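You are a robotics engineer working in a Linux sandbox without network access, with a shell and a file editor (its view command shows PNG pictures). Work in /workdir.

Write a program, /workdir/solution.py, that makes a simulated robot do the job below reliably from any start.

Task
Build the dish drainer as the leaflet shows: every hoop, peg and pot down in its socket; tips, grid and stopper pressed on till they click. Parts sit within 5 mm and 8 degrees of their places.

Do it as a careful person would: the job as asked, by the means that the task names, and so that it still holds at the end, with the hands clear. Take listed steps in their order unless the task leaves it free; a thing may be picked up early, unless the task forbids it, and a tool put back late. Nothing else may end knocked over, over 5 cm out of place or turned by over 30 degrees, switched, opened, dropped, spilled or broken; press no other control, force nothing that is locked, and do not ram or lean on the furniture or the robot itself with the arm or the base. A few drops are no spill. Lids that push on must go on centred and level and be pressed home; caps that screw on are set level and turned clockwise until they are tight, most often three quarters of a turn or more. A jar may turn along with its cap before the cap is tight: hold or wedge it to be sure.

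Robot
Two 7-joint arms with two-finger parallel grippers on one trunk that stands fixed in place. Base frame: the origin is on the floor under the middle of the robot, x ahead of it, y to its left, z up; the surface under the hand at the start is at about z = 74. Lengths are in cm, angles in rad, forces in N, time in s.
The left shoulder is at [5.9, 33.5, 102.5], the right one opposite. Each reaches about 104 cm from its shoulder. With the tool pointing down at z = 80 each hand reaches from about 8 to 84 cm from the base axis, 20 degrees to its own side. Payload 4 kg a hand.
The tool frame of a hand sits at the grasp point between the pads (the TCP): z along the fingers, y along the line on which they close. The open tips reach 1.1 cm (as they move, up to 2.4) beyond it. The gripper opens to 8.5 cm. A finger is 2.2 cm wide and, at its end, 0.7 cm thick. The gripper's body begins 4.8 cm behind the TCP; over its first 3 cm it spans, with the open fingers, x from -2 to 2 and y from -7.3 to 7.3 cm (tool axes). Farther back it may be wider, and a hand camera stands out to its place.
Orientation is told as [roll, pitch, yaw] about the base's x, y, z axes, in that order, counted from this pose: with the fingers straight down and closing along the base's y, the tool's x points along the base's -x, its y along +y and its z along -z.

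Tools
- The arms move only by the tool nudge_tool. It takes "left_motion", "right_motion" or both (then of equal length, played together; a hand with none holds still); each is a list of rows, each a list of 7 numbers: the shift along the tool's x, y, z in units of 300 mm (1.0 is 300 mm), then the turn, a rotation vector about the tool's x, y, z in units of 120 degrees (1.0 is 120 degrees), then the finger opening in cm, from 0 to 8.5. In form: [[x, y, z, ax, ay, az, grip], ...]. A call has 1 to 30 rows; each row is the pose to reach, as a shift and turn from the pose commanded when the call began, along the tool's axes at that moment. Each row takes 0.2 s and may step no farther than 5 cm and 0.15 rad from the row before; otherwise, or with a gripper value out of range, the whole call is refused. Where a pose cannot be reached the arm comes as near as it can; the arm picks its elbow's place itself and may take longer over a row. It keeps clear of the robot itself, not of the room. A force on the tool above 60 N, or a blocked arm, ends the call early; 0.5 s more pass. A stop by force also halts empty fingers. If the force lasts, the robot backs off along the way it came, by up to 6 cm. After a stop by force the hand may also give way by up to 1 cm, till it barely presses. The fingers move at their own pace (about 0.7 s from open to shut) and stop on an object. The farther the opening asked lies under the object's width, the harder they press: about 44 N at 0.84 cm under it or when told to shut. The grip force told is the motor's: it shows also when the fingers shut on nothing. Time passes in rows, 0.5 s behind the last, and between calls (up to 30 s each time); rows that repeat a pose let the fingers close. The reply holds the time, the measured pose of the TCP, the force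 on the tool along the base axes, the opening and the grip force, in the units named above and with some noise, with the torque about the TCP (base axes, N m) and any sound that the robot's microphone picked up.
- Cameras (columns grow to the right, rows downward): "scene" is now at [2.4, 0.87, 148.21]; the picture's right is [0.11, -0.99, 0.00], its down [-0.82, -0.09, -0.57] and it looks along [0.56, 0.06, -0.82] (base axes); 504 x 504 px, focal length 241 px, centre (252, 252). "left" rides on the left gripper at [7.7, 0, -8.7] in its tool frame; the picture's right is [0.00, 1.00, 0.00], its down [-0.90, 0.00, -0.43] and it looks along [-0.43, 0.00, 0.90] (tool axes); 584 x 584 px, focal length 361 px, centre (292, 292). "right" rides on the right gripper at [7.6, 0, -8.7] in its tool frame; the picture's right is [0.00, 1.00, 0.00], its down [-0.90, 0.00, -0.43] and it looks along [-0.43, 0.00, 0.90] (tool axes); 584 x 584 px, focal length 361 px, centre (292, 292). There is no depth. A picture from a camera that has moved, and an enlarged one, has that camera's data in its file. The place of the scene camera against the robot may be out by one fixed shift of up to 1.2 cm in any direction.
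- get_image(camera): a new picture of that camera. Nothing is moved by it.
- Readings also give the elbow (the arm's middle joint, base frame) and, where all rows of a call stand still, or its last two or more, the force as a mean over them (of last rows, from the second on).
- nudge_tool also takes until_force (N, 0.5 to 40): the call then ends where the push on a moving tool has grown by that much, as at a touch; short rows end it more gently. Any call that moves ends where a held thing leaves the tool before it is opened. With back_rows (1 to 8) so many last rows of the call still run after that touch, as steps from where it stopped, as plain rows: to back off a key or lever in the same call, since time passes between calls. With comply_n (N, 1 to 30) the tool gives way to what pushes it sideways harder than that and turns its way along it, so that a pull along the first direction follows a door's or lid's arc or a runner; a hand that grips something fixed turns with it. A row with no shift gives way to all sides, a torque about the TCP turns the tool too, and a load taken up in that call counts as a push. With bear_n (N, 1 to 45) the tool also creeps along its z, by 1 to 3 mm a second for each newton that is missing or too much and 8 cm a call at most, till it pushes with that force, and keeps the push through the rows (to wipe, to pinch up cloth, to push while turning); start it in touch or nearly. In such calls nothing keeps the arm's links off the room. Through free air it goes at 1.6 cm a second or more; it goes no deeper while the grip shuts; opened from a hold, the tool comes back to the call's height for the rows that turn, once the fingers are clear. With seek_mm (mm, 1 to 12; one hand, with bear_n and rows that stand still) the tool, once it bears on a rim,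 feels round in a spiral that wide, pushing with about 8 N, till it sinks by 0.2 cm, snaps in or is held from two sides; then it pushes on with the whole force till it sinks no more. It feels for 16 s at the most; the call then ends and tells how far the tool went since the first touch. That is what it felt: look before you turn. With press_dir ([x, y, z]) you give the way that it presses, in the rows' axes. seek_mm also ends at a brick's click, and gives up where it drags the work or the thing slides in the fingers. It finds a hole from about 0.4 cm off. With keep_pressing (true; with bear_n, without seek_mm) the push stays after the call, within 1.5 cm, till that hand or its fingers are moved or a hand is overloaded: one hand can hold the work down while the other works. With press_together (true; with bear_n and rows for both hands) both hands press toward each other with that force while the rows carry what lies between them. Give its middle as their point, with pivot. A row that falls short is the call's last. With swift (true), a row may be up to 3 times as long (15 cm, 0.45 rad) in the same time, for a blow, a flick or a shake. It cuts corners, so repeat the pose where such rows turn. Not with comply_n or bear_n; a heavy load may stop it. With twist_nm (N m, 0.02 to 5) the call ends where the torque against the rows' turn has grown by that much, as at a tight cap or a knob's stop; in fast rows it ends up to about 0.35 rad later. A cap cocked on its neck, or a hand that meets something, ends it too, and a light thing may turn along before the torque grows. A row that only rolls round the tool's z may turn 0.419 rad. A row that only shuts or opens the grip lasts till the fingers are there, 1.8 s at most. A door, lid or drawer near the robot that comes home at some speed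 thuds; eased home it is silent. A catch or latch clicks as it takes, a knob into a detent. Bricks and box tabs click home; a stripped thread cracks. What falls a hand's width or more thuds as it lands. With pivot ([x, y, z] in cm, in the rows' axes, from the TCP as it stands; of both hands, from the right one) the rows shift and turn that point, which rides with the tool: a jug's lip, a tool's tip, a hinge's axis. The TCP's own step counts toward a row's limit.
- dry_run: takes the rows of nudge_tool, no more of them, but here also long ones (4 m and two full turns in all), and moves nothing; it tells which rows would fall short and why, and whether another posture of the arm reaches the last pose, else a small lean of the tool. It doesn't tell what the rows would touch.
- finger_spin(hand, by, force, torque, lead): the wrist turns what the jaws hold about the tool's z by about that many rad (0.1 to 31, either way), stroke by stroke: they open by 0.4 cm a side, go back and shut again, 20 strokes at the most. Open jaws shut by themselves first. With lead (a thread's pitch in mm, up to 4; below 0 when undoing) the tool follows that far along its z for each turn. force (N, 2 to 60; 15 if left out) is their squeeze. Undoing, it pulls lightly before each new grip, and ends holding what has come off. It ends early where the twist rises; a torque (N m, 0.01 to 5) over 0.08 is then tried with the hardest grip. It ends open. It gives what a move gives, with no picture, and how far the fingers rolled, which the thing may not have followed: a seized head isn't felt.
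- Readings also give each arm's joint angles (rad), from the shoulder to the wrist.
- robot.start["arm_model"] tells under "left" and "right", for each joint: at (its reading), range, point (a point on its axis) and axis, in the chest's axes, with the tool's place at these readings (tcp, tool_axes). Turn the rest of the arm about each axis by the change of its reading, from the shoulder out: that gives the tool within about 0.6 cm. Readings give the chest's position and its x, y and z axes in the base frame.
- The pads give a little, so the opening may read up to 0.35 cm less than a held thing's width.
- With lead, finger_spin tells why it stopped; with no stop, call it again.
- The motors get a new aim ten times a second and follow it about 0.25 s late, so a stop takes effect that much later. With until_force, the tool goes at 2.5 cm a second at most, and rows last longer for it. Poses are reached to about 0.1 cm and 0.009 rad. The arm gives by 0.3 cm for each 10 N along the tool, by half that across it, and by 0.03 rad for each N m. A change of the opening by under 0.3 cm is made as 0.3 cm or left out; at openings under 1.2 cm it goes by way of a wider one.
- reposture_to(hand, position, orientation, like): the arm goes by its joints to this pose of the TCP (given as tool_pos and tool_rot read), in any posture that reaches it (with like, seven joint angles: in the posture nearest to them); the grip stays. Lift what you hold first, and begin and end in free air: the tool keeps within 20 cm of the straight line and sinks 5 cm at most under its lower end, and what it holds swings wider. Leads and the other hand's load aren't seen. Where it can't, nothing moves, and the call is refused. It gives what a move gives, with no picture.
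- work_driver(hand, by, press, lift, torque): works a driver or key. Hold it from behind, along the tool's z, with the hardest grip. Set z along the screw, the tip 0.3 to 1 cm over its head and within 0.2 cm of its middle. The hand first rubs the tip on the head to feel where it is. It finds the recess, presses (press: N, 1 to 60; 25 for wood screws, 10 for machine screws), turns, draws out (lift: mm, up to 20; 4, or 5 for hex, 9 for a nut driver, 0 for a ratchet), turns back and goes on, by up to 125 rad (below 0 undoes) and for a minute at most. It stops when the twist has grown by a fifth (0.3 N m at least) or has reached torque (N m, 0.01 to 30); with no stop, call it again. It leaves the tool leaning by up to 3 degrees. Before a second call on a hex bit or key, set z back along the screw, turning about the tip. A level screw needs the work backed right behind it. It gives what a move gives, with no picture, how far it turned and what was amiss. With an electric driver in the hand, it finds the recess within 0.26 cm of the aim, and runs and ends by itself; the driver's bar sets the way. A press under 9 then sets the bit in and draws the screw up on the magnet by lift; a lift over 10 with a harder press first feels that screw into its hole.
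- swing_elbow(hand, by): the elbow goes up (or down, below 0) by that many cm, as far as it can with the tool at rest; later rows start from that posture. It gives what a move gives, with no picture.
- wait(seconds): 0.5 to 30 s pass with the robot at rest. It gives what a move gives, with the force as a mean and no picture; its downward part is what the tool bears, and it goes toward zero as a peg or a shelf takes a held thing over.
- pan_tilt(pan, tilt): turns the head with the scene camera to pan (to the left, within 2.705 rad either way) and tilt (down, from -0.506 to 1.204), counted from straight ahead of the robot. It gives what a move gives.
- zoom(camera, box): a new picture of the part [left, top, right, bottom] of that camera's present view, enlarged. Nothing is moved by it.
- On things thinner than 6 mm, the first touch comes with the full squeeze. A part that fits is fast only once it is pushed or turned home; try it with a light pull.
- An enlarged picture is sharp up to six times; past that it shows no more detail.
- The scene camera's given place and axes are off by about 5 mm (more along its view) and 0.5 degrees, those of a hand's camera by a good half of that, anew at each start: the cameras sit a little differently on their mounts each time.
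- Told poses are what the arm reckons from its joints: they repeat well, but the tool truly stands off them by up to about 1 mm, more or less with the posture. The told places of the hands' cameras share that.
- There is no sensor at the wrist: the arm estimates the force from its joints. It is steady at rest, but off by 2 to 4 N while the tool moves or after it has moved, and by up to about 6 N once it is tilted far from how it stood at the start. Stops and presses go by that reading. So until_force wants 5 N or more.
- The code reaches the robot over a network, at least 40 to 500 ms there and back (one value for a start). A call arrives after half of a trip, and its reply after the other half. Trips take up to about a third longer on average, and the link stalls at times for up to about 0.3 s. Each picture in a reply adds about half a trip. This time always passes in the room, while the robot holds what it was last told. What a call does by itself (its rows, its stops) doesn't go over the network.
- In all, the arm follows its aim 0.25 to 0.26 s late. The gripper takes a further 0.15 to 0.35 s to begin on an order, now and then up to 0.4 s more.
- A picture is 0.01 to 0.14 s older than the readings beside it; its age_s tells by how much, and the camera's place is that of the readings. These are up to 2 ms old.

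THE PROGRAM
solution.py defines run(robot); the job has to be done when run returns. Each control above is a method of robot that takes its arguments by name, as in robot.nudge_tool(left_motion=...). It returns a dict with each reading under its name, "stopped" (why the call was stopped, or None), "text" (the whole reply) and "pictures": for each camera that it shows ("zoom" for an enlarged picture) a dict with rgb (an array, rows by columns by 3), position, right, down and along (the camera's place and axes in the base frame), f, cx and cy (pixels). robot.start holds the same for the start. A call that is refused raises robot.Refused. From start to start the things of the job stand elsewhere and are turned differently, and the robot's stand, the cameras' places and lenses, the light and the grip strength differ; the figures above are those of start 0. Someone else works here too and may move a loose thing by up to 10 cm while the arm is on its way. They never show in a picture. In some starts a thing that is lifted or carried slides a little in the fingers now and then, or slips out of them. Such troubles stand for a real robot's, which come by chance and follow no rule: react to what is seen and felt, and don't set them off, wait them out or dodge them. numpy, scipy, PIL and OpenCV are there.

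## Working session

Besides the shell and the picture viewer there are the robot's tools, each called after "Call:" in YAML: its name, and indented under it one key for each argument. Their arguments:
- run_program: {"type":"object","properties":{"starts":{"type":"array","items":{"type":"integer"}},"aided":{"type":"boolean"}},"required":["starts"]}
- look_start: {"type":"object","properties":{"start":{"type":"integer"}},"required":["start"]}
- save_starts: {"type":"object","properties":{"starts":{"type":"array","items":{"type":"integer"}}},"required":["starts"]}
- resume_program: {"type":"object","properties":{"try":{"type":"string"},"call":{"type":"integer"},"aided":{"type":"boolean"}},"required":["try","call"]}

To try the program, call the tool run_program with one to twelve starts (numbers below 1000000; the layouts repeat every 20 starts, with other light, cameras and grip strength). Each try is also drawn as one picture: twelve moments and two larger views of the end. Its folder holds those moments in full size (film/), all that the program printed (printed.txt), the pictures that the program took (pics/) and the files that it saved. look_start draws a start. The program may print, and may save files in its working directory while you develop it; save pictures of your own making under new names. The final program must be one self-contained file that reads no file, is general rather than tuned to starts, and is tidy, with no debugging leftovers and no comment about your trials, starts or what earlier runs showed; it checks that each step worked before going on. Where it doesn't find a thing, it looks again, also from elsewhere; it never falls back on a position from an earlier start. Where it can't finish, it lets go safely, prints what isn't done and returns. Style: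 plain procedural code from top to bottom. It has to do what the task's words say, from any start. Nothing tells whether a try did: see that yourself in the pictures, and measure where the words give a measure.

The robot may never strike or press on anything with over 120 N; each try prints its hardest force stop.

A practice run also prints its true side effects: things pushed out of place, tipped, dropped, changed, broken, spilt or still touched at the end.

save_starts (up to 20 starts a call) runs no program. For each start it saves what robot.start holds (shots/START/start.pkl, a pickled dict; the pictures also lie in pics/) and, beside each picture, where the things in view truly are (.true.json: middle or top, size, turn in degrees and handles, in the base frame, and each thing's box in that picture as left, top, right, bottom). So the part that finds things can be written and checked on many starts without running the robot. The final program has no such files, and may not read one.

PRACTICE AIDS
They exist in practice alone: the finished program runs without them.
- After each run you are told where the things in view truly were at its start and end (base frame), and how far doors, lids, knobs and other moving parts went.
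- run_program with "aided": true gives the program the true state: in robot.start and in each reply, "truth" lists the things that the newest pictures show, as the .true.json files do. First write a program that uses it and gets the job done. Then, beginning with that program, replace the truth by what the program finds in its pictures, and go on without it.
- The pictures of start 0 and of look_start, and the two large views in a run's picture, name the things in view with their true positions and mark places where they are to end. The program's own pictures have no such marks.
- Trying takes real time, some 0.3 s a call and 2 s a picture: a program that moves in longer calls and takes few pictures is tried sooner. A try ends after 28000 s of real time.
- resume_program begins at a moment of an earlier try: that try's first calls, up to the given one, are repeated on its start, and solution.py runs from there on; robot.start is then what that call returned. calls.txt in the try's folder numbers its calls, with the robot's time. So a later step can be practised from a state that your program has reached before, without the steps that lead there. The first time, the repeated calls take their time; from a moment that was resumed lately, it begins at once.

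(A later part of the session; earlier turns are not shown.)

```bash
cd /workdir && cat src/head.py src/debug.py src/motion.py
```

```text
"""Builds the dish drainer in the order of its leaflet. Lengths are in cm, angles in rad, forces in N."""

import contextlib
import functools
import itertools
import re

import cv2
import numpy as np
from scipy.optimize import least_squares
from scipy.spatial.transform import Rotation

WORLD = {}
SIDE = {"left": 1, "right": -1}
TABLE = 74.0
FINGERS_DOWN = np.diag([-1.0, 1.0, -1.0])
CUBE = np.array(list(itertools.product((-1.0, 1.0), repeat=3)))
UP = np.array([0.0, 0.0, 1.0])
SHOULDER = {hand: np.array([6.0, 33.5 * side, 102.5]) for hand, side in SIDE.items()}
UPPER_ARM, FOREARM, WRIST = 42.1, 31.4, 31.0

# The base, with x towards its pot rings. A socket is (middle of its top, inner and outer radius of its top).
BASE_HALF = np.array([16.5, 12.0])
BASE_FLOOR = 0.7
SOCKETS = {("hoop", k, side): (np.array([-13.8 + 3.5 * k, 4.0 + 4.5 * side, 2.6]), 0.66, 0.87)
           for k in range(6) for side in (-1, 1)}
SOCKETS.update({("peg", k): (np.array([-12.5 + 7.5 * k, -7.8, 2.6]), 0.79, 1.015) for k in range(3)})
SOCKETS[("drain",)] = (np.array([11.7, -8.5, 1.63]), 1.02, 1.35)
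SOCKETS[("ring", 0)] = (np.array([11.7, 6.8, 2.37]), 2.88, 3.14)
SOCKETS[("ring", 1)] = (np.array([11.7, -1.2, 2.37]), 2.88, 3.14)

# The boards that hold the hoops and the pegs, with x away from the robot. A holder is (x, y, radius).
BOARD_HALF = np.array([16.0, 12.0])
BOARD_TOP = 0.8
HOOP_HOLDERS = [(x, y, 0.75) for x in (-12, -3, 3, 12) for y in (-7.5, 0, 7.5)]
PEG_HOLDERS = [(x, 0, 0.85) for x in (-11.5, -5.33, 0.85)]
LEAFLET_LEAN = np.eye(4)
LEAFLET_LEAN[:3, :3] = Rotation.from_rotvec([0, 0.52, 0]).as_matrix()

# Each kind of part: how many there are, its colour, and the tilts in degrees at which it can lie at rest.
COUNTS = {"stopper": 1, "tall hoop": 3, "low hoop": 3, "peg": 3, "tip": 3, "cutlery pot": 1, "grid": 1, "brush pot": 1}
COLOUR = {"stopper": "black", "tall hoop": "white", "low hoop": "teal", "peg": "white", "tip": "orange",
          "cutlery pot": "white", "grid": "teal", "brush pot": "teal"}
RESTS = {"stopper": (0, 53, 113, 180), "tall hoop": (0, 90), "low hoop": (0, 90), "peg": (0, 90),
         "tip": (0, 90, 135, 180), "cutlery pot": (0, 90, 180), "grid": (0,), "brush pot": (0, 90, 180)}
SEARCH_ORDER = [("low hoop", "standing"), ("tall hoop", "standing"), ("cutlery pot", "resting"), ("peg", "standing")]
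SEARCH_ORDER += [(kind, "resting") for kind in ("brush pot", "grid", "tip", "stopper", "low hoop", "tall hoop", "peg")]
# A match above this leaves no doubt about a part of the colour.
SURE = {"white": 0.68, "black": 0.75, "teal": 0.75, "orange": 0.8}
# The opening of a hollow part: (its height, the way it faces along the axis, inner and outer radius of its rim).
MOUTH = {"tip": (0.0, -1, 0.55, 1.05), "cutlery pot": (9.8, 1, 2.35, 2.65), "brush pot": (6.6, 1, 2.35, 2.65)}

# The leaflet's steps, in order: where each part's foot ends on the base, and how deep each kind goes in.
SEATS = {("stopper", 0): (11.7, -8.5, 0.78)}
SEATS.update({("tall hoop", k): (-13.8 + 3.5 * k, 4.0, 0.7) for k in range(3)})
SEATS.update({("low hoop", k): (-3.3 + 3.5 * k, 4.0, 0.7) for k in range(3)})
SEATS.update({("peg", k): (-12.5 + 7.5 * k, -7.8, 0.7) for k in range(3)})
SEATS.update({("tip", k): (-12.5 + 7.5 * k, -7.8, 10.7) for k in range(3)})
SEATS.update({("cutlery pot", 0): (11.7, 6.8, 0.7), ("grid", 0): (11.7, 6.8, 9.65), ("brush pot", 0): (11.7, -1.2, 0.7)})
DEPTH = {"stopper": 0.85, "tall hoop": 1.9, "low hoop": 1.9, "peg": 1.9, "tip": 0.8,
         "cutlery pot": 1.67, "grid": 0.85, "brush pot": 1.67}
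CARRIER = {"tip": "peg", "grid": "cutlery pot"}
CLICKS = ("stopper", "tip", "grid")
# Where the pads take a part: (its width, the stretch of its height that has this width, the heights to aim at).
GRIPS = {"stopper": (1.56, (1.6, 2.55), (2.0,)), "tall hoop": (1.2, (2.0, 9.0), (7.0,)),
         "low hoop": (1.2, (2.0, 5.7), (4.4,)), "peg": (1.44, (2.0, 10.0), (8.8, 7.3)),
         "tip": (2.1, (0.0, 1.35), (0.7,)), "cutlery pot": (5.3, (0.2, 9.8), (8.6, 7.2)),
         "grid": (6.0, (0.0, 1.25), (0.65,)), "brush pot": (5.3, (0.2, 6.6), (5.4, 4.2))}
# The most that a part may lean when it is let go and still fall upright.
RIGHTS_ITSELF = {"stopper": 10, "tip": 30, "cutlery pot": 0, "grid": 55, "brush pot": 0}


import pickle, os, sys
np.set_printoptions(suppress=True, linewidth=200, precision=2)
LOG = sys.stdout if os.environ.get('OFFLINE') else open('log.txt', 'w')
COUNT = [0]
CAP = 1700
def note(*a):
    print(*a, file=LOG); LOG.flush()
def trace(hand, goal, r, options):
    if WORLD['held']: TOUCHED.add(WORLD['held']['part']['kind'])
    t = tool_pose(hand)
    extra = [l[:60] for l in r['text'].split('\n') if not l.startswith(('left_', 'right_', 'chest', 'head', 'time', 'left joints', 'right joints', 'stop'))]
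    note(' .', r['time_s'], hand[0], t[:3, 3], 'e', t[:3, 3] - goal[:3, 3], (turn_vector(t[:3, :3] @ goal[:3, :3].T) * 1000).round(), 'F', r[hand + '_ft_force'], 'op', r[hand + '_opening'], 'q', reading(hand, 'joint angles'), options or '', (r['stopped'] or '')[11:75], extra or '')
def keep(picture, reply):
    COUNT[0] += 1
    picture['n'] = COUNT[0]
    picture['truth'] = reply.get('truth')
    pickle.dump({k: v for k, v in picture.items() if k != 'tone'}, open('p%03d.pkl' % COUNT[0], 'wb'))
    return picture
DEBUG = bool(os.environ.get('DEBUG'))

NAMES={'drain stopper':'stopper','glass peg':'peg','peg tip':'tip','cutlery grid':'grid'}
TRUTH=[]
def truth_gap(kind, frame):
    m = middle_of(kind, frame)
    ts = [t for t in TRUTH if NAMES.get(t['name'], t['name']) == kind]
    if not ts: return ''
    t = min(ts, key=lambda t: np.linalg.norm(t['centre'] - m))
    return 'T %s tilt %.0f/%s' % (m - t['centre'], np.degrees(tilt_of(frame)), t['tilt'])
_keep = keep
def keep(picture, reply):
    if reply.get('truth'):
        new = reply['truth']
        if WORLD['held']: TOUCHED.add(WORLD['held']['part']['kind'])
        watch(new)
        if WORLD.get('truth_time', -9) > WORLD['reading']['time_s'] - 1.5:
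            new = new + [o for o in TRUTH if not any(o['name'] == t['name'] and np.allclose(o['centre'], t['centre'], atol=0.4) for t in new)]
        TRUTH[:] = new
        WORLD['truth_time'] = WORLD['reading']['time_s']
    note('PIC', COUNT[0] + 1, picture['camera'])
    picture['tools'] = {hand: tool_pose(hand) for hand in SIDE}
    if WORLD['reading']['time_s'] > CAP and not WORLD.get('capped'):
        WORLD['capped'] = True; note('CAPPED'); summary(); raise SystemExit
    picture['world'] = {k: WORLD.get(k) for k in ('base', 'mount', 'grey', 'boards', 'leaflet', 'offset', 'ends')}
    picture['world']['parts'] = [{k: v for k, v in p.items() if k != 'pictures'} for p in WORLD['parts']]
    picture['world']['held'] = WORLD['held'] and (WORLD['held']['hand'], WORLD['held']['part']['kind'], WORLD['held']['in_hand'])
    return _keep(picture, reply)
def summary():
    robot = WORLD['robot']; T = []
    if WORLD['base'] is not None and 'truth' in robot.start:
        for pts in ([[-17, -13, 0], [17, 13, 12]], [[9, -11, 0], [14, -6, 3]]):
            snapshot('scene', apply(WORLD['base'], box_round(np.mean(pts, 0), np.ptp(pts, axis=0) / 2)))
        base = next((t for t in TRUTH if t['name'] == 'drainer base'), None)
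        bad = []
        if base:
            B = pose([*base['centre'][:2], 74], yawed(np.radians(base['yaw'])))
            B = min([B, B @ pose(rotation=yawed(np.pi))], key=lambda f: gap_between(f, WORLD['base'])[1])
            for step, xyz in SEATS.items():
                c = middle_of(step[0], B @ pose(xyz)); ts = [t for t in TRUTH if NAMES.get(t['name'], t['name']) == step[0]]
                if not ts:
                    if step[0] != 'stopper': bad.append((step, 'unseen'))
                    continue
                t = min(ts, key=lambda t: np.linalg.norm(t['centre'] - c)); d = t['centre'] - c
                if np.hypot(*d[:2]) > 0.4 or abs(d[2]) > 0.2 or t['tilt'] > 4: bad.append((step, d.round(1).tolist(), t['tilt']))
        note('RESULT', 'OK' if base and not bad else 'BAD', bad, 'unclicked', [p['place'] for p in WORLD['parts'] if p['place'] and p['kind'] in CLICKS and not p['clicked']])
    note('END', WORLD['reading']['time_s'], COUNT[0], 'pictures')


SEEN = []
def watch(new):
    """logs loose things that jump while no hand was near them"""
    for t in new:
        c = np.array(t['centre']); old = [o for o in SEEN if o['name'] == t['name']]
        if any(np.linalg.norm(o['centre'] - c) < 1.5 for o in old): continue
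        full = len(old) >= COUNTS.get(NAMES.get(t['name'], t['name']), 1)
        if full and not any(kind == NAMES.get(t['name'], t['name']) for kind in TOUCHED): note('MOVED', t['name'], c, [o['centre'] for o in old][:3])
        SEEN.append(dict(name=t['name'], centre=c))
TOUCHED = set()


# ---------------------------------------------------------------- geometry

def unit(v):
    v = np.asarray(v, float)
    return v / (np.linalg.norm(v, axis=-1, keepdims=True) + 1e-12)


def turn(vector):
    """Rotation matrix of a rotation vector."""
    return cv2.Rodrigues(np.asarray(vector, float).reshape(3, 1))[0]


def turn_vector(matrix):
    return Rotation.from_matrix(matrix).as_rotvec()


def pose(position=(0, 0, 0), rotation=None):
    result = np.eye(4)
    result[:3, 3] = position
    if rotation is not None:
        result[:3, :3] = rotation
    return result


def inverse(frame):
    return pose(-frame[:3, :3].T @ frame[:3, 3], frame[:3, :3].T)


def apply(frame, points):
    return np.asarray(points, float) @ frame[:3, :3].T + frame[:3, 3]


def shifted(frame, shift):
    return pose(frame[:3, 3] + shift, frame[:3, :3])


def yawed(angle):
    return turn([0, 0, angle])


def pointing_down(yaw, pitch=0.0, roll=0.0):
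    return Rotation.from_euler("xyz", [roll, pitch, yaw]).as_matrix() @ FINGERS_DOWN


def gap_between(a, b):
    """Distance and angle between two poses."""
    cosine = (np.trace(a[:3, :3].T @ b[:3, :3]) - 1) / 2
    return np.linalg.norm(a[:3, 3] - b[:3, 3]), np.arccos(np.clip(cosine, -1, 1))


def blend(a, b, share):
    spin = turn_vector(a[:3, :3].T @ b[:3, :3])
    return pose(a[:3, 3] + share * (b[:3, 3] - a[:3, 3]), a[:3, :3] @ turn(share * spin))


def subdivide(start, waypoints, step, angle):
    poses = []
    for goal in waypoints:
        distance, swing = gap_between(start, goal)
        count = int(np.ceil(max(distance / step, swing / angle) - 0.001))
        poses += [blend(start, goal, k / count) for k in range(1, count + 1)]
        start = goal
    return poses


# ---------------------------------------------------------------- arms

def order(control, **arguments):
    """Calls a control of the robot, keeps its readings and counts the clicks that it heard."""
    reply = getattr(WORLD["robot"], control)(**arguments)
    if "left_tool_pos" in reply:
        WORLD["reading"] = reply
    WORLD["clicks"] += sum(line.startswith("heard") and ("snap" in line or "click" in line)
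                           for line in reply["text"].splitlines())
    return reply


def reading(hand, name):
    return np.array(WORLD["reading"][hand + "_" + name], float)[()]


def tool_pose(hand):
    roll, pitch, yaw = reading(hand, "tool_rot")
    return pose(reading(hand, "tool_pos") + WORLD["offset"][hand], pointing_down(yaw, pitch, roll))


def rows_to(hand, poses):
    origin = inverse(WORLD["aim"][hand])
    return [[*map(float, local[:3, 3] / 30), *map(float, turn_vector(local[:3, :3]) / np.radians(120)),
             WORLD["opening"][hand]] for local in (origin @ goal for goal in poses)]


def move(hand, waypoints, opening=None, step=4.0, rest=0, pressing=False, **options):
    """Takes the tool through the waypoints. Returns why it stopped early, if it did."""
    if opening is not None:
        WORLD["opening"][hand] = float(np.clip(opening, 0, 8.5))
    poses = subdivide(WORLD["aim"][hand], waypoints, step, 0.14) or waypoints[-1:]
    poses += poses[-1:] * rest
    while poses:
        count = next((n for n, goal in enumerate(poses[:30]) if gap_between(WORLD["aim"][hand], goal)[1] > 2.9), 30)
        batch, poses = poses[:count], poses[count:]
        reply = order("nudge_tool", **{hand + "_motion": rows_to(hand, batch)}, **options)
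        distance, swing = gap_between(batch[-1], tool_pose(hand))
        trace(hand, batch[-1], reply, options)
        if reply["stopped"] or not pressing and (distance > 0.6 or swing > 0.04):
            WORLD["aim"][hand] = tool_pose(hand)
            return reply["stopped"] or "fell short"
        WORLD["aim"][hand] = blend(batch[-1], tool_pose(hand), 0.0 if pressing else 0.25)
    return None


def set_fingers(hand, opening):
    move(hand, [WORLD["aim"][hand]], opening, rest=1)
    return float(reading(hand, "opening"))


def take_over(robot):
    WORLD.clear()
    WORLD.update(robot=robot, reading=robot.start, base=None, parts=[], boards={}, leaflet=None, grey={}, clicks=0,
                 held=None, busy=None, shunned=[], ghosts=[], unexplored=True, ends=(-80.0, 80.0))
    WORLD["given up"] = set()
    WORLD["offset"] = {camera: np.zeros(3) for camera in ("scene", *SIDE)}
    WORLD["aim"] = {hand: tool_pose(hand) for hand in SIDE}
    WORLD["opening"] = {hand: 8.5 for hand in SIDE}
    WORLD["posture"] = {hand: reading(hand, "joint angles").tolist() for hand in SIDE}
```

```bash
cd /workdir && cat src/job.py
```

```text
# ---------------------------------------------------------------- getting to know the table

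def set_base(base):
    """Takes a new pose of the base, with all that is already built on it."""
    for part in seated_parts():
        part["pose"] = base @ inverse(WORLD["base"]) @ part["pose"]
    WORLD["base"] = base


def turn_head(pan):
    order("pan_tilt", pan=pan, tilt=0.9)
    WORLD["head"] = snapshot("scene")
    return WORLD["head"]


def find_base(picture):
    """Finds the base in a head picture, and then its sockets in an enlarged one. Returns the sighting, or None."""
    base = find_base_roughly(picture)
    if base is None:
        return None
    picture = snapshot("scene", apply(base, box_round([0, 0, 1], [19, 14, 1])))
    tries = []
    for guess in (base, base @ pose(rotation=yawed(np.pi))):
        set_base(guess)
        tries.append((*socket_marks(picture, guess, 1.5, 0.06), guess))
    score, marks, base = max(tries, key=lambda attempt: attempt[0])
    note("base", [round(float(t[0]), 2) for t in tries], len(marks))
    if len(marks) < 6:
        return None
    set_base(fit_base(picture, marks, base))
    return picture, marks


def relocate():
    """Finds the base anew, in case it has been moved."""
    park_both()
    before = WORLD["base"]
    if find_base(snapshot("scene")) is None or gap_between(before, WORLD["base"])[0] < 0.4:
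        set_base(before)
    else: note("BASE MOVED", WORLD["base"][:2, 3] - before[:2, 3])


def park_both():
    for hand in SIDE:
        park(hand)


def head_views():
    """Enlarged head pictures that cover the table, with both arms out of the way."""
    park_both()
    return [snapshot("scene", box_round(WORLD["base"][:3, 3] + [x, y, 2], [17, 17, 3]))
            for x in (-10, 18) for y in (-48, -16, 16, 48)]


def overviews(point, count, hands=tuple(SIDE)):
    pictures = []
    for _ in range(count):
        pictures.append(look_at(point, [21, 21, 2], 45, pictures, hands, 0.37))
    return pictures


def explore():
    """Calibrates the cameras on the base and finds the table, the leaflet and the parts. Returns whether it could."""
    park_both()
    WORLD["posture"] = {hand: reading(hand, "joint angles").tolist() for hand in SIDE}
    wide, sighting = [turn_head(-0.6), turn_head(0.6)], None
    for pan in (0.05, 0.35, -0.25):
        sighting = sighting or find_base(turn_head(pan))
    if sighting is None:
        return False
    note_grey(sighting[0])
    find_table(wide + [WORLD["head"]])
    WORLD["leaflet"] = find_leaflet(WORLD["head"])
    middle = WORLD["base"][:3, 3]
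    pictures, sightings = head_views(), [sighting]
    for hand, side in SIDE.items():
        views = [look_at(middle + 2 * UP, 30, distance, (), [hand], 0.35, side * twist)
                 for distance, twist in ((40, -1.7), (32, -0.55), (40, 0.6), (34, 1.7))]
        note_grey(views[1])
        pictures += overviews(middle + [0, 33 * side, 2], 3, [hand])
        for picture in views + pictures[-3:]:
            marks = socket_marks(picture, WORLD["base"], 3, 0.04)[1]
            sightings += [(picture, marks)] * (len(marks) >= 6)
    calibrate(sightings)
    WORLD["leaflet"] = find_leaflet(WORLD["head"])
    take_stock(pictures)
    WORLD["unexplored"] = False
    for kind in ("tall hoop", "low hoop", "peg", "cutlery pot", "brush pot"):
        while missing(kind) and hunt(kind, middle):
            find_boards()
    return True


def surroundings(kind, frame, margin):
    """The middle of the part at this pose, and the half sizes of a box round it."""
    points = apply(frame, SURFACE[kind])
    return (points.min(0) + points.max(0)) / 2, np.ptp(points, axis=0) / 2 + [margin, margin, 0]


def examine(part):
    """Looks at a loose part closely from two sides. Returns whether it is there; its pose is then up to date."""
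    kind = part["kind"]
    for _ in range(3):
        middle, half = surroundings(kind, part["pose"], 3)
        pictures = []
        for _ in range(2):
            pictures.append(look_at(middle, half, 22 + 1.3 * half.max(), pictures))
        head = snapshot("scene", box_round(middle, half))
        forget(part)
        fits = [rest_pose(kind, "resting", pictures, [part["pose"]])]
        for mode in ("resting", "anyhow"):
            if mode == "resting" or best_of(fits)[0] < SURE[COLOUR[kind]]:
                for frames in itertools.islice(likely_places(kind, mode, pictures + [head], middle), 2):
                    fits.append(rest_pose(kind, mode, pictures, frames))
                    if best_of(fits)[0] > SURE[COLOUR[kind]]:
                        break
        score, frame = best_of(fits)
        note("examined", kind, [round(float(f[0]), 2) for f in fits], *(() if frame is None else (middle_of(kind, frame), round(np.degrees(tilt_of(frame))), truth_gap(kind, frame))))
        if score < 0.35:
            break
        part.update(pose=frame, examined=True)
        WORLD["parts"].append(part)
        if np.linalg.norm(surroundings(kind, frame, 0)[0] - middle) < 2.5:
            break
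    if score < SURE[COLOUR[kind]] - 0.2:
        WORLD["ghosts"].append((kind, middle))
        forget(part)
    return score >= SURE[COLOUR[kind]] - 0.2


def hunt(kind, near):
    """Looks for a missing part: with the head all over the table, then with a hand. Returns the part, or None."""
    note("hunt", kind, near)
    unexplored, WORLD["unexplored"] = WORLD["unexplored"], True
    pictures = head_views()
    relocate()
    known = [id(part) for part in WORLD["parts"]]
    take_stock(pictures)
    part = next((part for part in WORLD["parts"] if part["kind"] == kind and id(part) not in known and examine(part)), None)
    for place in [None, near] + [WORLD["base"][:3, 3] + [x, y, 0] for x, y in ((0, 0), (5, -35), (5, 35), (25, -30), (25, 30))]:
        if part is None and missing(kind):
            if place is not None:
                pictures += overviews(np.array([place[0], place[1], TABLE + 2]), 2)
            guesses = itertools.islice(likely_places(kind, "resting", pictures), 6)
            guesses = sorted(guesses, key=lambda frames: np.linalg.norm(middle_of(kind, frames[0]) - near))
            guesses = [dict(kind=kind, pose=frames[0], place=None) for frames in guesses[:2]]
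            part = next((guess for guess in guesses if examine(guess)), None)
    WORLD["unexplored"] = unexplored
    return part


# ---------------------------------------------------------------- taking and letting go

def holding():
    """Whether the part is still between the fingers. One that slips out is marked as lost where that happened."""
    held = WORLD["held"]
    if held is not None:
        held["part"]["pose"] = tool_pose(held["hand"]) @ held["in_hand"]
        if reading(held["hand"], "opening") < 0.5 or "left the tool" in (WORLD["reading"].get("stopped") or ""):
            note("LOST", held["part"]["kind"], middle_of(held["part"]["kind"], held["part"]["pose"]))
            held["part"]["lost"] = True
            WORLD["held"] = None
    return WORLD["held"] is not None


def let_go(hand, opening):
    """Opens the fingers and rises straight up, clear of the part."""
    WORLD["held"] = None
    set_fingers(hand, opening)
    move(hand, [shifted(WORLD["aim"][hand], 1.0 * UP), raised(hand, WORLD["aim"][hand], 5)], step=1.5)


def pick(part, way):
    """Checks once more where the part is, takes it and lifts it. Returns whether it is in the hand."""
    kind, hand = part["kind"], way["hand"]
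    part["pose"] = way["grasp"] @ inverse(way["hold"])
    if not travel(hand, lookout(hand, way["grasp"]), open_for(kind)):
        WORLD["shunned"].append((hand, way["grasp"]))
        return False
    views = blockers([snapshot(hand, box_round(*surroundings(kind, part["pose"], 2)))], part)
    prior = belief(part["pose"], [0.5, 0.5, 0.02], [0.01, 0.01, 0.04], pivot=middle_of(kind, part["pose"]))
    frame = fit_part(kind, views, prior, (0.8, 0.5, 0.3, 0.2))
    score, weight = match(kind, views, frame)
    note("before grasp", kind, (frame - part["pose"])[:3, 3], round(score, 2), round(weight, 2), truth_gap(kind, frame))
    if weight > 0.2 and score < 0.4 or gap_between(frame, part["pose"])[0] > 0.8:
        WORLD["shunned"] += [(hand, way["grasp"])] * ("examined" in part)
        return False
    grasp = frame @ way["hold"]
    part["pose"] = frame
    top = apply(frame, SURFACE[kind])[:, 2].max()
    tips = apply(grasp, [0, 0, finger_length(GRIPS[kind][0])])[2] - 1.1 * abs(grasp[2, 0])
    travel(hand, shifted(grasp, np.clip(top - tips + 0.8, 1.5, 6) * UP))
    move(hand, [grasp], step=0.5, rest=1, until_force=9)
    short = tool_pose(hand)[2, 3] - grasp[2, 3]
    if short < 0.4:
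        WORLD["held"] = dict(hand=hand, part=part, in_hand=inverse(shifted(grasp, short * UP)) @ frame)
        if abs(set_fingers(hand, 0) - GRIPS[kind][0] + 0.1) < 0.45:
            move(hand, [shifted(WORLD["aim"][hand], 3 * UP)], step=0.8)
            return holding()
        let_go(hand, open_for(kind))
    else:
        move(hand, [shifted(WORLD["aim"][hand], 4 * UP)], step=1.5)
    note("missed", kind, short, reading(hand, "opening"))
    WORLD["shunned"].append((hand, grasp))
    return False


def set_down(goal):
    """Lays the held part on the table at the goal, or right below the hand if it cannot get there."""
    hand, part, in_hand = (WORLD["held"][key] for key in ("hand", "part", "in_hand"))
    if goal is not None and travel(hand, shifted(goal, 2.5 * UP) @ inverse(in_hand)):
        goal = goal @ inverse(in_hand)
    else:
        goal = shifted(WORLD["aim"][hand], (TABLE - lowest(part["kind"], tool_pose(hand) @ in_hand)) * UP)
    if holding():
        move(hand, [goal], step=0.4, until_force=9)
        holding()
        let_go(hand, open_for(part["kind"]) + 0.6)


# ---------------------------------------------------------------- seating a part

def anchored_views(hand, middle, half):
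    """A hand and a head picture of a place on the base, both tied to the sockets that they show.

    Returns them with the hand's true offset from its told place, or None if the base is not where it was."""
    scene = snapshot("scene", np.r_[box_round(middle, half), apply(WORLD["base"], box_round(UP, [15, 10, 1]))])
    score, marks = socket_marks(scene, WORLD["base"], 0.8, 0.016)
    if score > 0.2 and len(marks) >= 4:
        set_base(fit_base(scene, marks, WORLD["base"]))
    close = snapshot(hand, box_round(middle, half))
    close_score, close_marks = socket_marks(close, WORLD["base"], 0.6)
    offset = np.zeros(3)
    if close_score > 0.2 and close_marks:
        offset[:2] = least_squares(lambda xy: np.r_[xy / 0.2, socket_misses(
            close, close_marks, WORLD["base"], shifted(eye(close), [*xy, 0])) / 0.04], offset[:2], loss="soft_l1").x
        close["told"], close["arms"] = shifted(close["told"], offset), placed(pose(offset), close["arms"])
    note("  anchor", round(float(score), 2), len(marks), round(float(close_score), 2), len(close_marks), offset[:2], WORLD["base"][:2, 3])
    if max(score, close_score) < 0.2:
        fits = [match(part["kind"], blockers([scene, close], part), part["pose"]) for part in seated_parts()]
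        note("  in place", np.round(fits, 1).tolist())
        if sum(weight * (score - 0.3) for score, weight in fits) <= 0:
            return None
    return [close, scene], offset


def refit_seated(part, pictures, rise):
    """Fits a part that should be in its seat, free to lean a little and to rise so far. Returns (score, weight)."""
    kind, seat = part["kind"], seat_pose(part["place"])
    views = blockers(pictures, part)
    prior = belief(seat, [0.04, 0.04, rise], [0.025, 0.025, 0.005])
    fits = [fit_part(kind, views, prior, (0.6, 0.4, 0.25, 0.2), shifted(seat, lift * UP))
            for lift in ([0, 0.7, 1.4] if rise > 0.3 else [0])]
    part["pose"] = max(fits, key=lambda frame: match(kind, views, frame)[0])
    return match(kind, views, part["pose"])


def sight_held_part(step):
    """Measures the held part against its seat. Returns the tool pose that would seat it, or None."""
    hand, part, in_hand = (WORLD["held"][key] for key in ("hand", "part", "in_hand"))
    kind = part["kind"]
    middle, half = surroundings(kind, part["pose"], 2)
    seen = anchored_views(hand, middle - UP, np.maximum(half + UP, [4, 4, 2]))
    if seen is None:
        return relocate()
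    pictures, offset = seen
    tool = shifted(tool_pose(hand), offset)
    expected = part["pose"] = tool @ in_hand
    carrier = part_at((CARRIER.get(kind), step[1]))
    if carrier is not None:
        score = refit_seated(carrier, pictures, 0.03)
        note("  carrier", np.round(score, 2), truth_gap(carrier["kind"], carrier["pose"]))
    views = blockers(pictures, part)
    pads = apply(tool, [0, 0, finger_length(GRIPS[kind][0]) - 0.6])
    axes = yawed(np.arctan2(-tool[0, 1], tool[1, 1]))
    spin = 0.06 if abs(in_hand[1, 1]) > 0.7 else 0.008
    guesses = [(0.0, 0.0, [0.12, 0.04, 0.08], 0.015, (0.5, 0.3, 0.2, 0.15)),
               (0.04, 0.65, [0.12, 0.04, 0.4], 0.02, (0.6, 0.4, 0.2, 0.15)),
               (0.1, 0.0, [0.6, 0.04, 0.6], 0.05 if HEIGHT[kind] < 3 else 0.2, (1.2, 0.8, 0.5, 0.3, 0.2, 0.15))]
    fits = []
    for doubt, slide, shifts, swing, reaches in guesses:
        prior = belief(shifted(expected, -slide * UP), shifts, [0.008, swing, spin], axes, pads)
        frame = fit_part(kind, views, prior, reaches)
        fits.append((match(kind, views, frame)[0] - doubt, frame))
    score, part["pose"] = best_of(fits)
    note("  held", kind, [round(float(f[0]), 2) for f in fits], (part["pose"] - expected)[:3, 3] @ axes, round(gap_between(part["pose"], expected)[1], 2), truth_gap(kind, part["pose"]))
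    WORLD["held"]["in_hand"] = inverse(tool) @ part["pose"]
    if score < 0.3:
        return None
    seat = seat_pose(step)
    if "hoop" in kind:
        seat = min(spins(kind, seat), key=lambda frame: gap_between(frame, part["pose"])[1])
    else:
        seat = pose(seat[:3, 3], turn(np.cross(part["pose"][:3, 2], seat[:3, 2])) @ part["pose"][:3, :3])
    return shifted(seat @ inverse(WORLD["held"]["in_hand"]), -offset)


def press(hand, force, lowest_height):
    """Pushes straight down from a touch, harder step by step, till it clicks. Returns whether it did."""
    start, clicks, push = tool_pose(hand), WORLD["clicks"], np.zeros(3)
    while WORLD["clicks"] == clicks and push[2] < force and tool_pose(hand)[2, 3] > lowest_height:
        drift = (start - tool_pose(hand))[:2, 3] + push[:2] / 80
        if move(hand, [shifted(WORLD["aim"][hand], [*drift, -0.36])], step=0.13, pressing=True):
            break
        push = reading(hand, "ft_force") - WORLD["calm"]
    move(hand, [pose(tool_pose(hand)[:3, 3], start[:3, :3])], step=0.5, pressing=True)
    return WORLD["clicks"] > clicks


def touch_down(hand, goal):
    """Goes down gently towards the goal till something is felt. Returns how high above the goal that was."""
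    WORLD["calm"] = reading(hand, "ft_force")
    move(hand, [goal], step=0.3, until_force=9)
    return tool_pose(hand)[2, 3] - goal[2, 3]


def insert(step, goal):
    """Brings the held part over its seat, lines it up and puts it in. Returns whether it was let go there."""
    hand, part = WORLD["held"]["hand"], WORLD["held"]["part"]
    kind, depth = part["kind"], DEPTH[part["kind"]]
    early = goal[2, 3] - seat_pose(step)[2, 3]
    end = shifted(goal, -early * UP) @ inverse(WORLD["held"]["in_hand"])
    misses = 0
    for _ in range(8):
        hover = shifted(end, (depth + 1.5) * UP)
        arrived = travel(hand, hover)
        if not holding() or not arrived:
            return False
        end = sight_held_part(step)
        if end is None:
            return False
        distance, swing = gap_between(shifted(end, (depth + 1.5) * UP), hover)
        note("  correction", (shifted(end, (depth + 1.5) * UP) - hover)[:3, 3], round(swing, 3))
        if distance > 0.9 or swing > 0.06:
            continue
        nudge = 0.25 * (misses > 1) * np.array([np.cos(2.2 * misses), np.sin(2.2 * misses), 0])
        move(hand, [shifted(end, nudge + (depth + 0.45) * UP)], rest=1)
        clicks = WORLD["clicks"]
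        overshoot = 0.4 * (early < 0.1)
        left = touch_down(hand, shifted(end, nudge + (early - overshoot) * UP)) + early - overshoot
        note("  inserted", kind, "left", round(left, 2))
        if not holding():
            return False
        entered = left < max(0.7 * depth, depth - 0.12 if kind in CLICKS else 0, early + 0.15)
        if kind in CLICKS and WORLD["clicks"] == clicks and left < depth + 0.2:
            press(hand, 48 if entered else 22, end[2, 3] - (0.8 if kind == "stopper" else 0.35))
        if entered or WORLD["clicks"] > clicks:
            part.update(place=step, clicked=WORLD["clicks"] > clicks)
            note("  clicked", part["clicked"], round(tool_pose(hand)[2, 3] - end[2, 3], 2))
            part["pose"] = seat_pose(step)
            let_go(hand, GRIPS[kind][0] + 0.6)
            return True
        misses += 1
        move(hand, [shifted(WORLD["aim"][hand], 0.8 * UP)], step=0.5)
    return False


def press_home(part, force):
    """Presses a part that sits in its seat with the fingertips."""
    kind = part["kind"]
    opening = 4.3 if GRIPS[kind][0] > 5 else 0.0
    top = apply(part["pose"], [0, 0, HEIGHT[kind]])
    leans = [np.zeros(3)] + [yawed(k * np.pi / 4) @ [lean, 0, 0] for k in range(8) for lean in (0.2, 0.4, 0.6)]
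    rotations = [turn(lean) @ pointing_down(k * np.pi / 12) for lean in leans for k in range(24)]
    tools = np.array([pose(top - rotation @ [0, 0, finger_length(opening)], rotation) for rotation in rotations])
    choices = []
    for hand in SIDE:
        WORLD["patience"] = 2000
        costs = strain(hand, tools, 4) + effort(hand, tools) + 8 * (1 + tools[:, 2, 2]) + 20 * tools[:, 2, 1] ** 2
        choices.append((*roomiest(obstacles(hand, part), tools, costs + shunned(hand, tools), opening, 20), hand))
    _, n, hand = min(choices, key=lambda choice: choice[0])
    if n is None:
        return
    if not travel(hand, shifted(tools[n], 1.6 * UP), opening):
        WORLD["shunned"].append((hand, tools[n]))
        return
    clicks = WORLD["clicks"]
    deepest = tools[n][2, 3] + seat_pose(part["place"])[2, 3] - part["pose"][2, 3] - 0.6
    touch_down(hand, shifted(tools[n], (deepest - tools[n][2, 3]) * UP))
    if WORLD["clicks"] == clicks:
        press(hand, force, deepest)
    part["clicked"] |= WORLD["clicks"] > clicks
    part["pressed"] = True
    note("  pressed", kind, part["clicked"], round(tool_pose(hand)[2, 3] - deepest - 0.6, 2))
    move(hand, [shifted(WORLD["aim"][hand], 2 * UP)], step=1.0)


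def check_seated(part):
    """Looks at a part in its seat. Returns how high it stands above that, or None if it is not there."""
    kind, step = part["kind"], part["place"]
    middle, half = surroundings(kind, seat_pose(step), 2.5)
    half, earlier = np.maximum(half + UP, [5, 5, 2]), []
    for attempt in range(3):
        hand = WORLD["busy"]
        if attempt or hand is None or np.linalg.norm(tool_pose(hand)[:3, 3] - middle) > 15:
            earlier.append(look_at(middle, half, 28, earlier))
            hand = earlier[-1]["camera"]
        seen = anchored_views(hand, middle, half)
        if seen is None:
            relocate()
            middle = surroundings(kind, seat_pose(step), 0)[0]
            continue
        score, weight = refit_seated(part, seen[0], 0.5)
        rise = part["pose"][2, 3] - seat_pose(step)[2, 3]
        note("checked", step, round(score, 2), round(weight, 2), "rise", round(rise, 2), truth_gap(kind, part["pose"]))
        if score > 0.45 and weight > 0.3:
            return rise
    return None


def next_part(kind, near, trusted):
    """The loose part of the kind to take next, with its pose checked; a missing one comes first. None if there is none."""
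    for _ in range(3):
        if missing(kind) and kind not in WORLD["given up"]:
            part = hunt(kind, near)
            if part is not None:
                return part
            WORLD["given up"].add(kind)
        loose = [part for part in WORLD["parts"] if part["kind"] == kind and part["place"] is None]
        if not loose:
            return hunt(kind, near)
        part = min(loose, key=lambda part: np.linalg.norm(middle_of(kind, part["pose"]) - near))
        if trusted and stands_in_holder(kind, part["pose"]) or examine(part):
            return part
        near = middle_of(kind, part["pose"])
        WORLD["given up"].discard(kind)
    return None


def install(step):
    """Does one step of the leaflet. Returns whether its part is seen and felt to be home."""
    kind = step[0]
    if kind in CARRIER and part_at((CARRIER[kind], step[1])) is None:
        return False
    WORLD["shunned"] = []
    last_seen, detours, presses = seat_pose(step)[:3, 3], 0, 0
    for attempt in range(14):
        note("==", step, attempt, WORLD["reading"]["time_s"])
        part = part_at(step)
        if part is not None:
            rise = check_seated(part)
            if rise is None:
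                part.update(place=None, lost=True)
            elif rise < 0.3 and (kind not in CLICKS or part["clicked"] or presses > 1):
                return True
            elif presses > 2:
                return False
            else:
                presses += 1
                press_home(part, 50 if kind in CLICKS else 12 * presses)
        else:
            part = next_part(kind, last_seen, attempt == 0)
            if part is None:
                return False
            way = choose_way(part, step, detours)
            note("way", way and (way["hand"], way["detour"], round(float(way["cost"]), 1), "lean", np.degrees(np.arccos([-way["grasp"][2, 2], -way["end"][2, 2]])).round(), "to", round(np.degrees(tilt_of(way["goal"])))))
            if way is None:
                park_both()
                WORLD["shunned"] = []
            elif pick(part, way):
                if way["detour"]:
                    set_down(way["goal"])
                    detours += 1
                elif not insert(step, way["goal"]) and holding():
                    set_down(plan_release(*table_goals(part, step)))
            if "lost" in part and gap_between(part["pose"], seat_pose(step))[0] < DEPTH[kind] + 2:
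                del part["lost"]
                part.update(place=step, clicked=False, pose=seat_pose(step))
        last_seen = middle_of(kind, part["pose"])
        if "lost" in part:
            forget(part)
            WORLD["ghosts"], presses = [], 0
            WORLD["given up"].discard(kind)
    return False


def doubtful_steps():
    """The steps whose parts are not plainly home in a head picture of the whole drainer."""
    park_both()
    picture = snapshot("scene", apply(WORLD["base"], box_round(6 * UP, [17, 12, 6])))
    steps = []
    for step in SEATS:
        part = part_at(step)
        score, weight = refit_seated(part, [picture], 0.03) if part else (0.0, 1.0)
        note("  final", step, round(score, 2), round(weight, 2))
        if weight > 0.2 and score < 0.45:
            steps.append(step)
    return steps


def run(robot):
    take_over(robot)
    set_up_cameras()
    undone = list(SEATS)
    if explore():
        undone = [step for step in SEATS if not install(step)]
        doubtful = doubtful_steps()
        undone = [step for step in SEATS if step in undone + doubtful and not install(step)]
    park_both()
    for kind, k in undone:
        print("Not done:", kind, k + 1)
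    summary()
```

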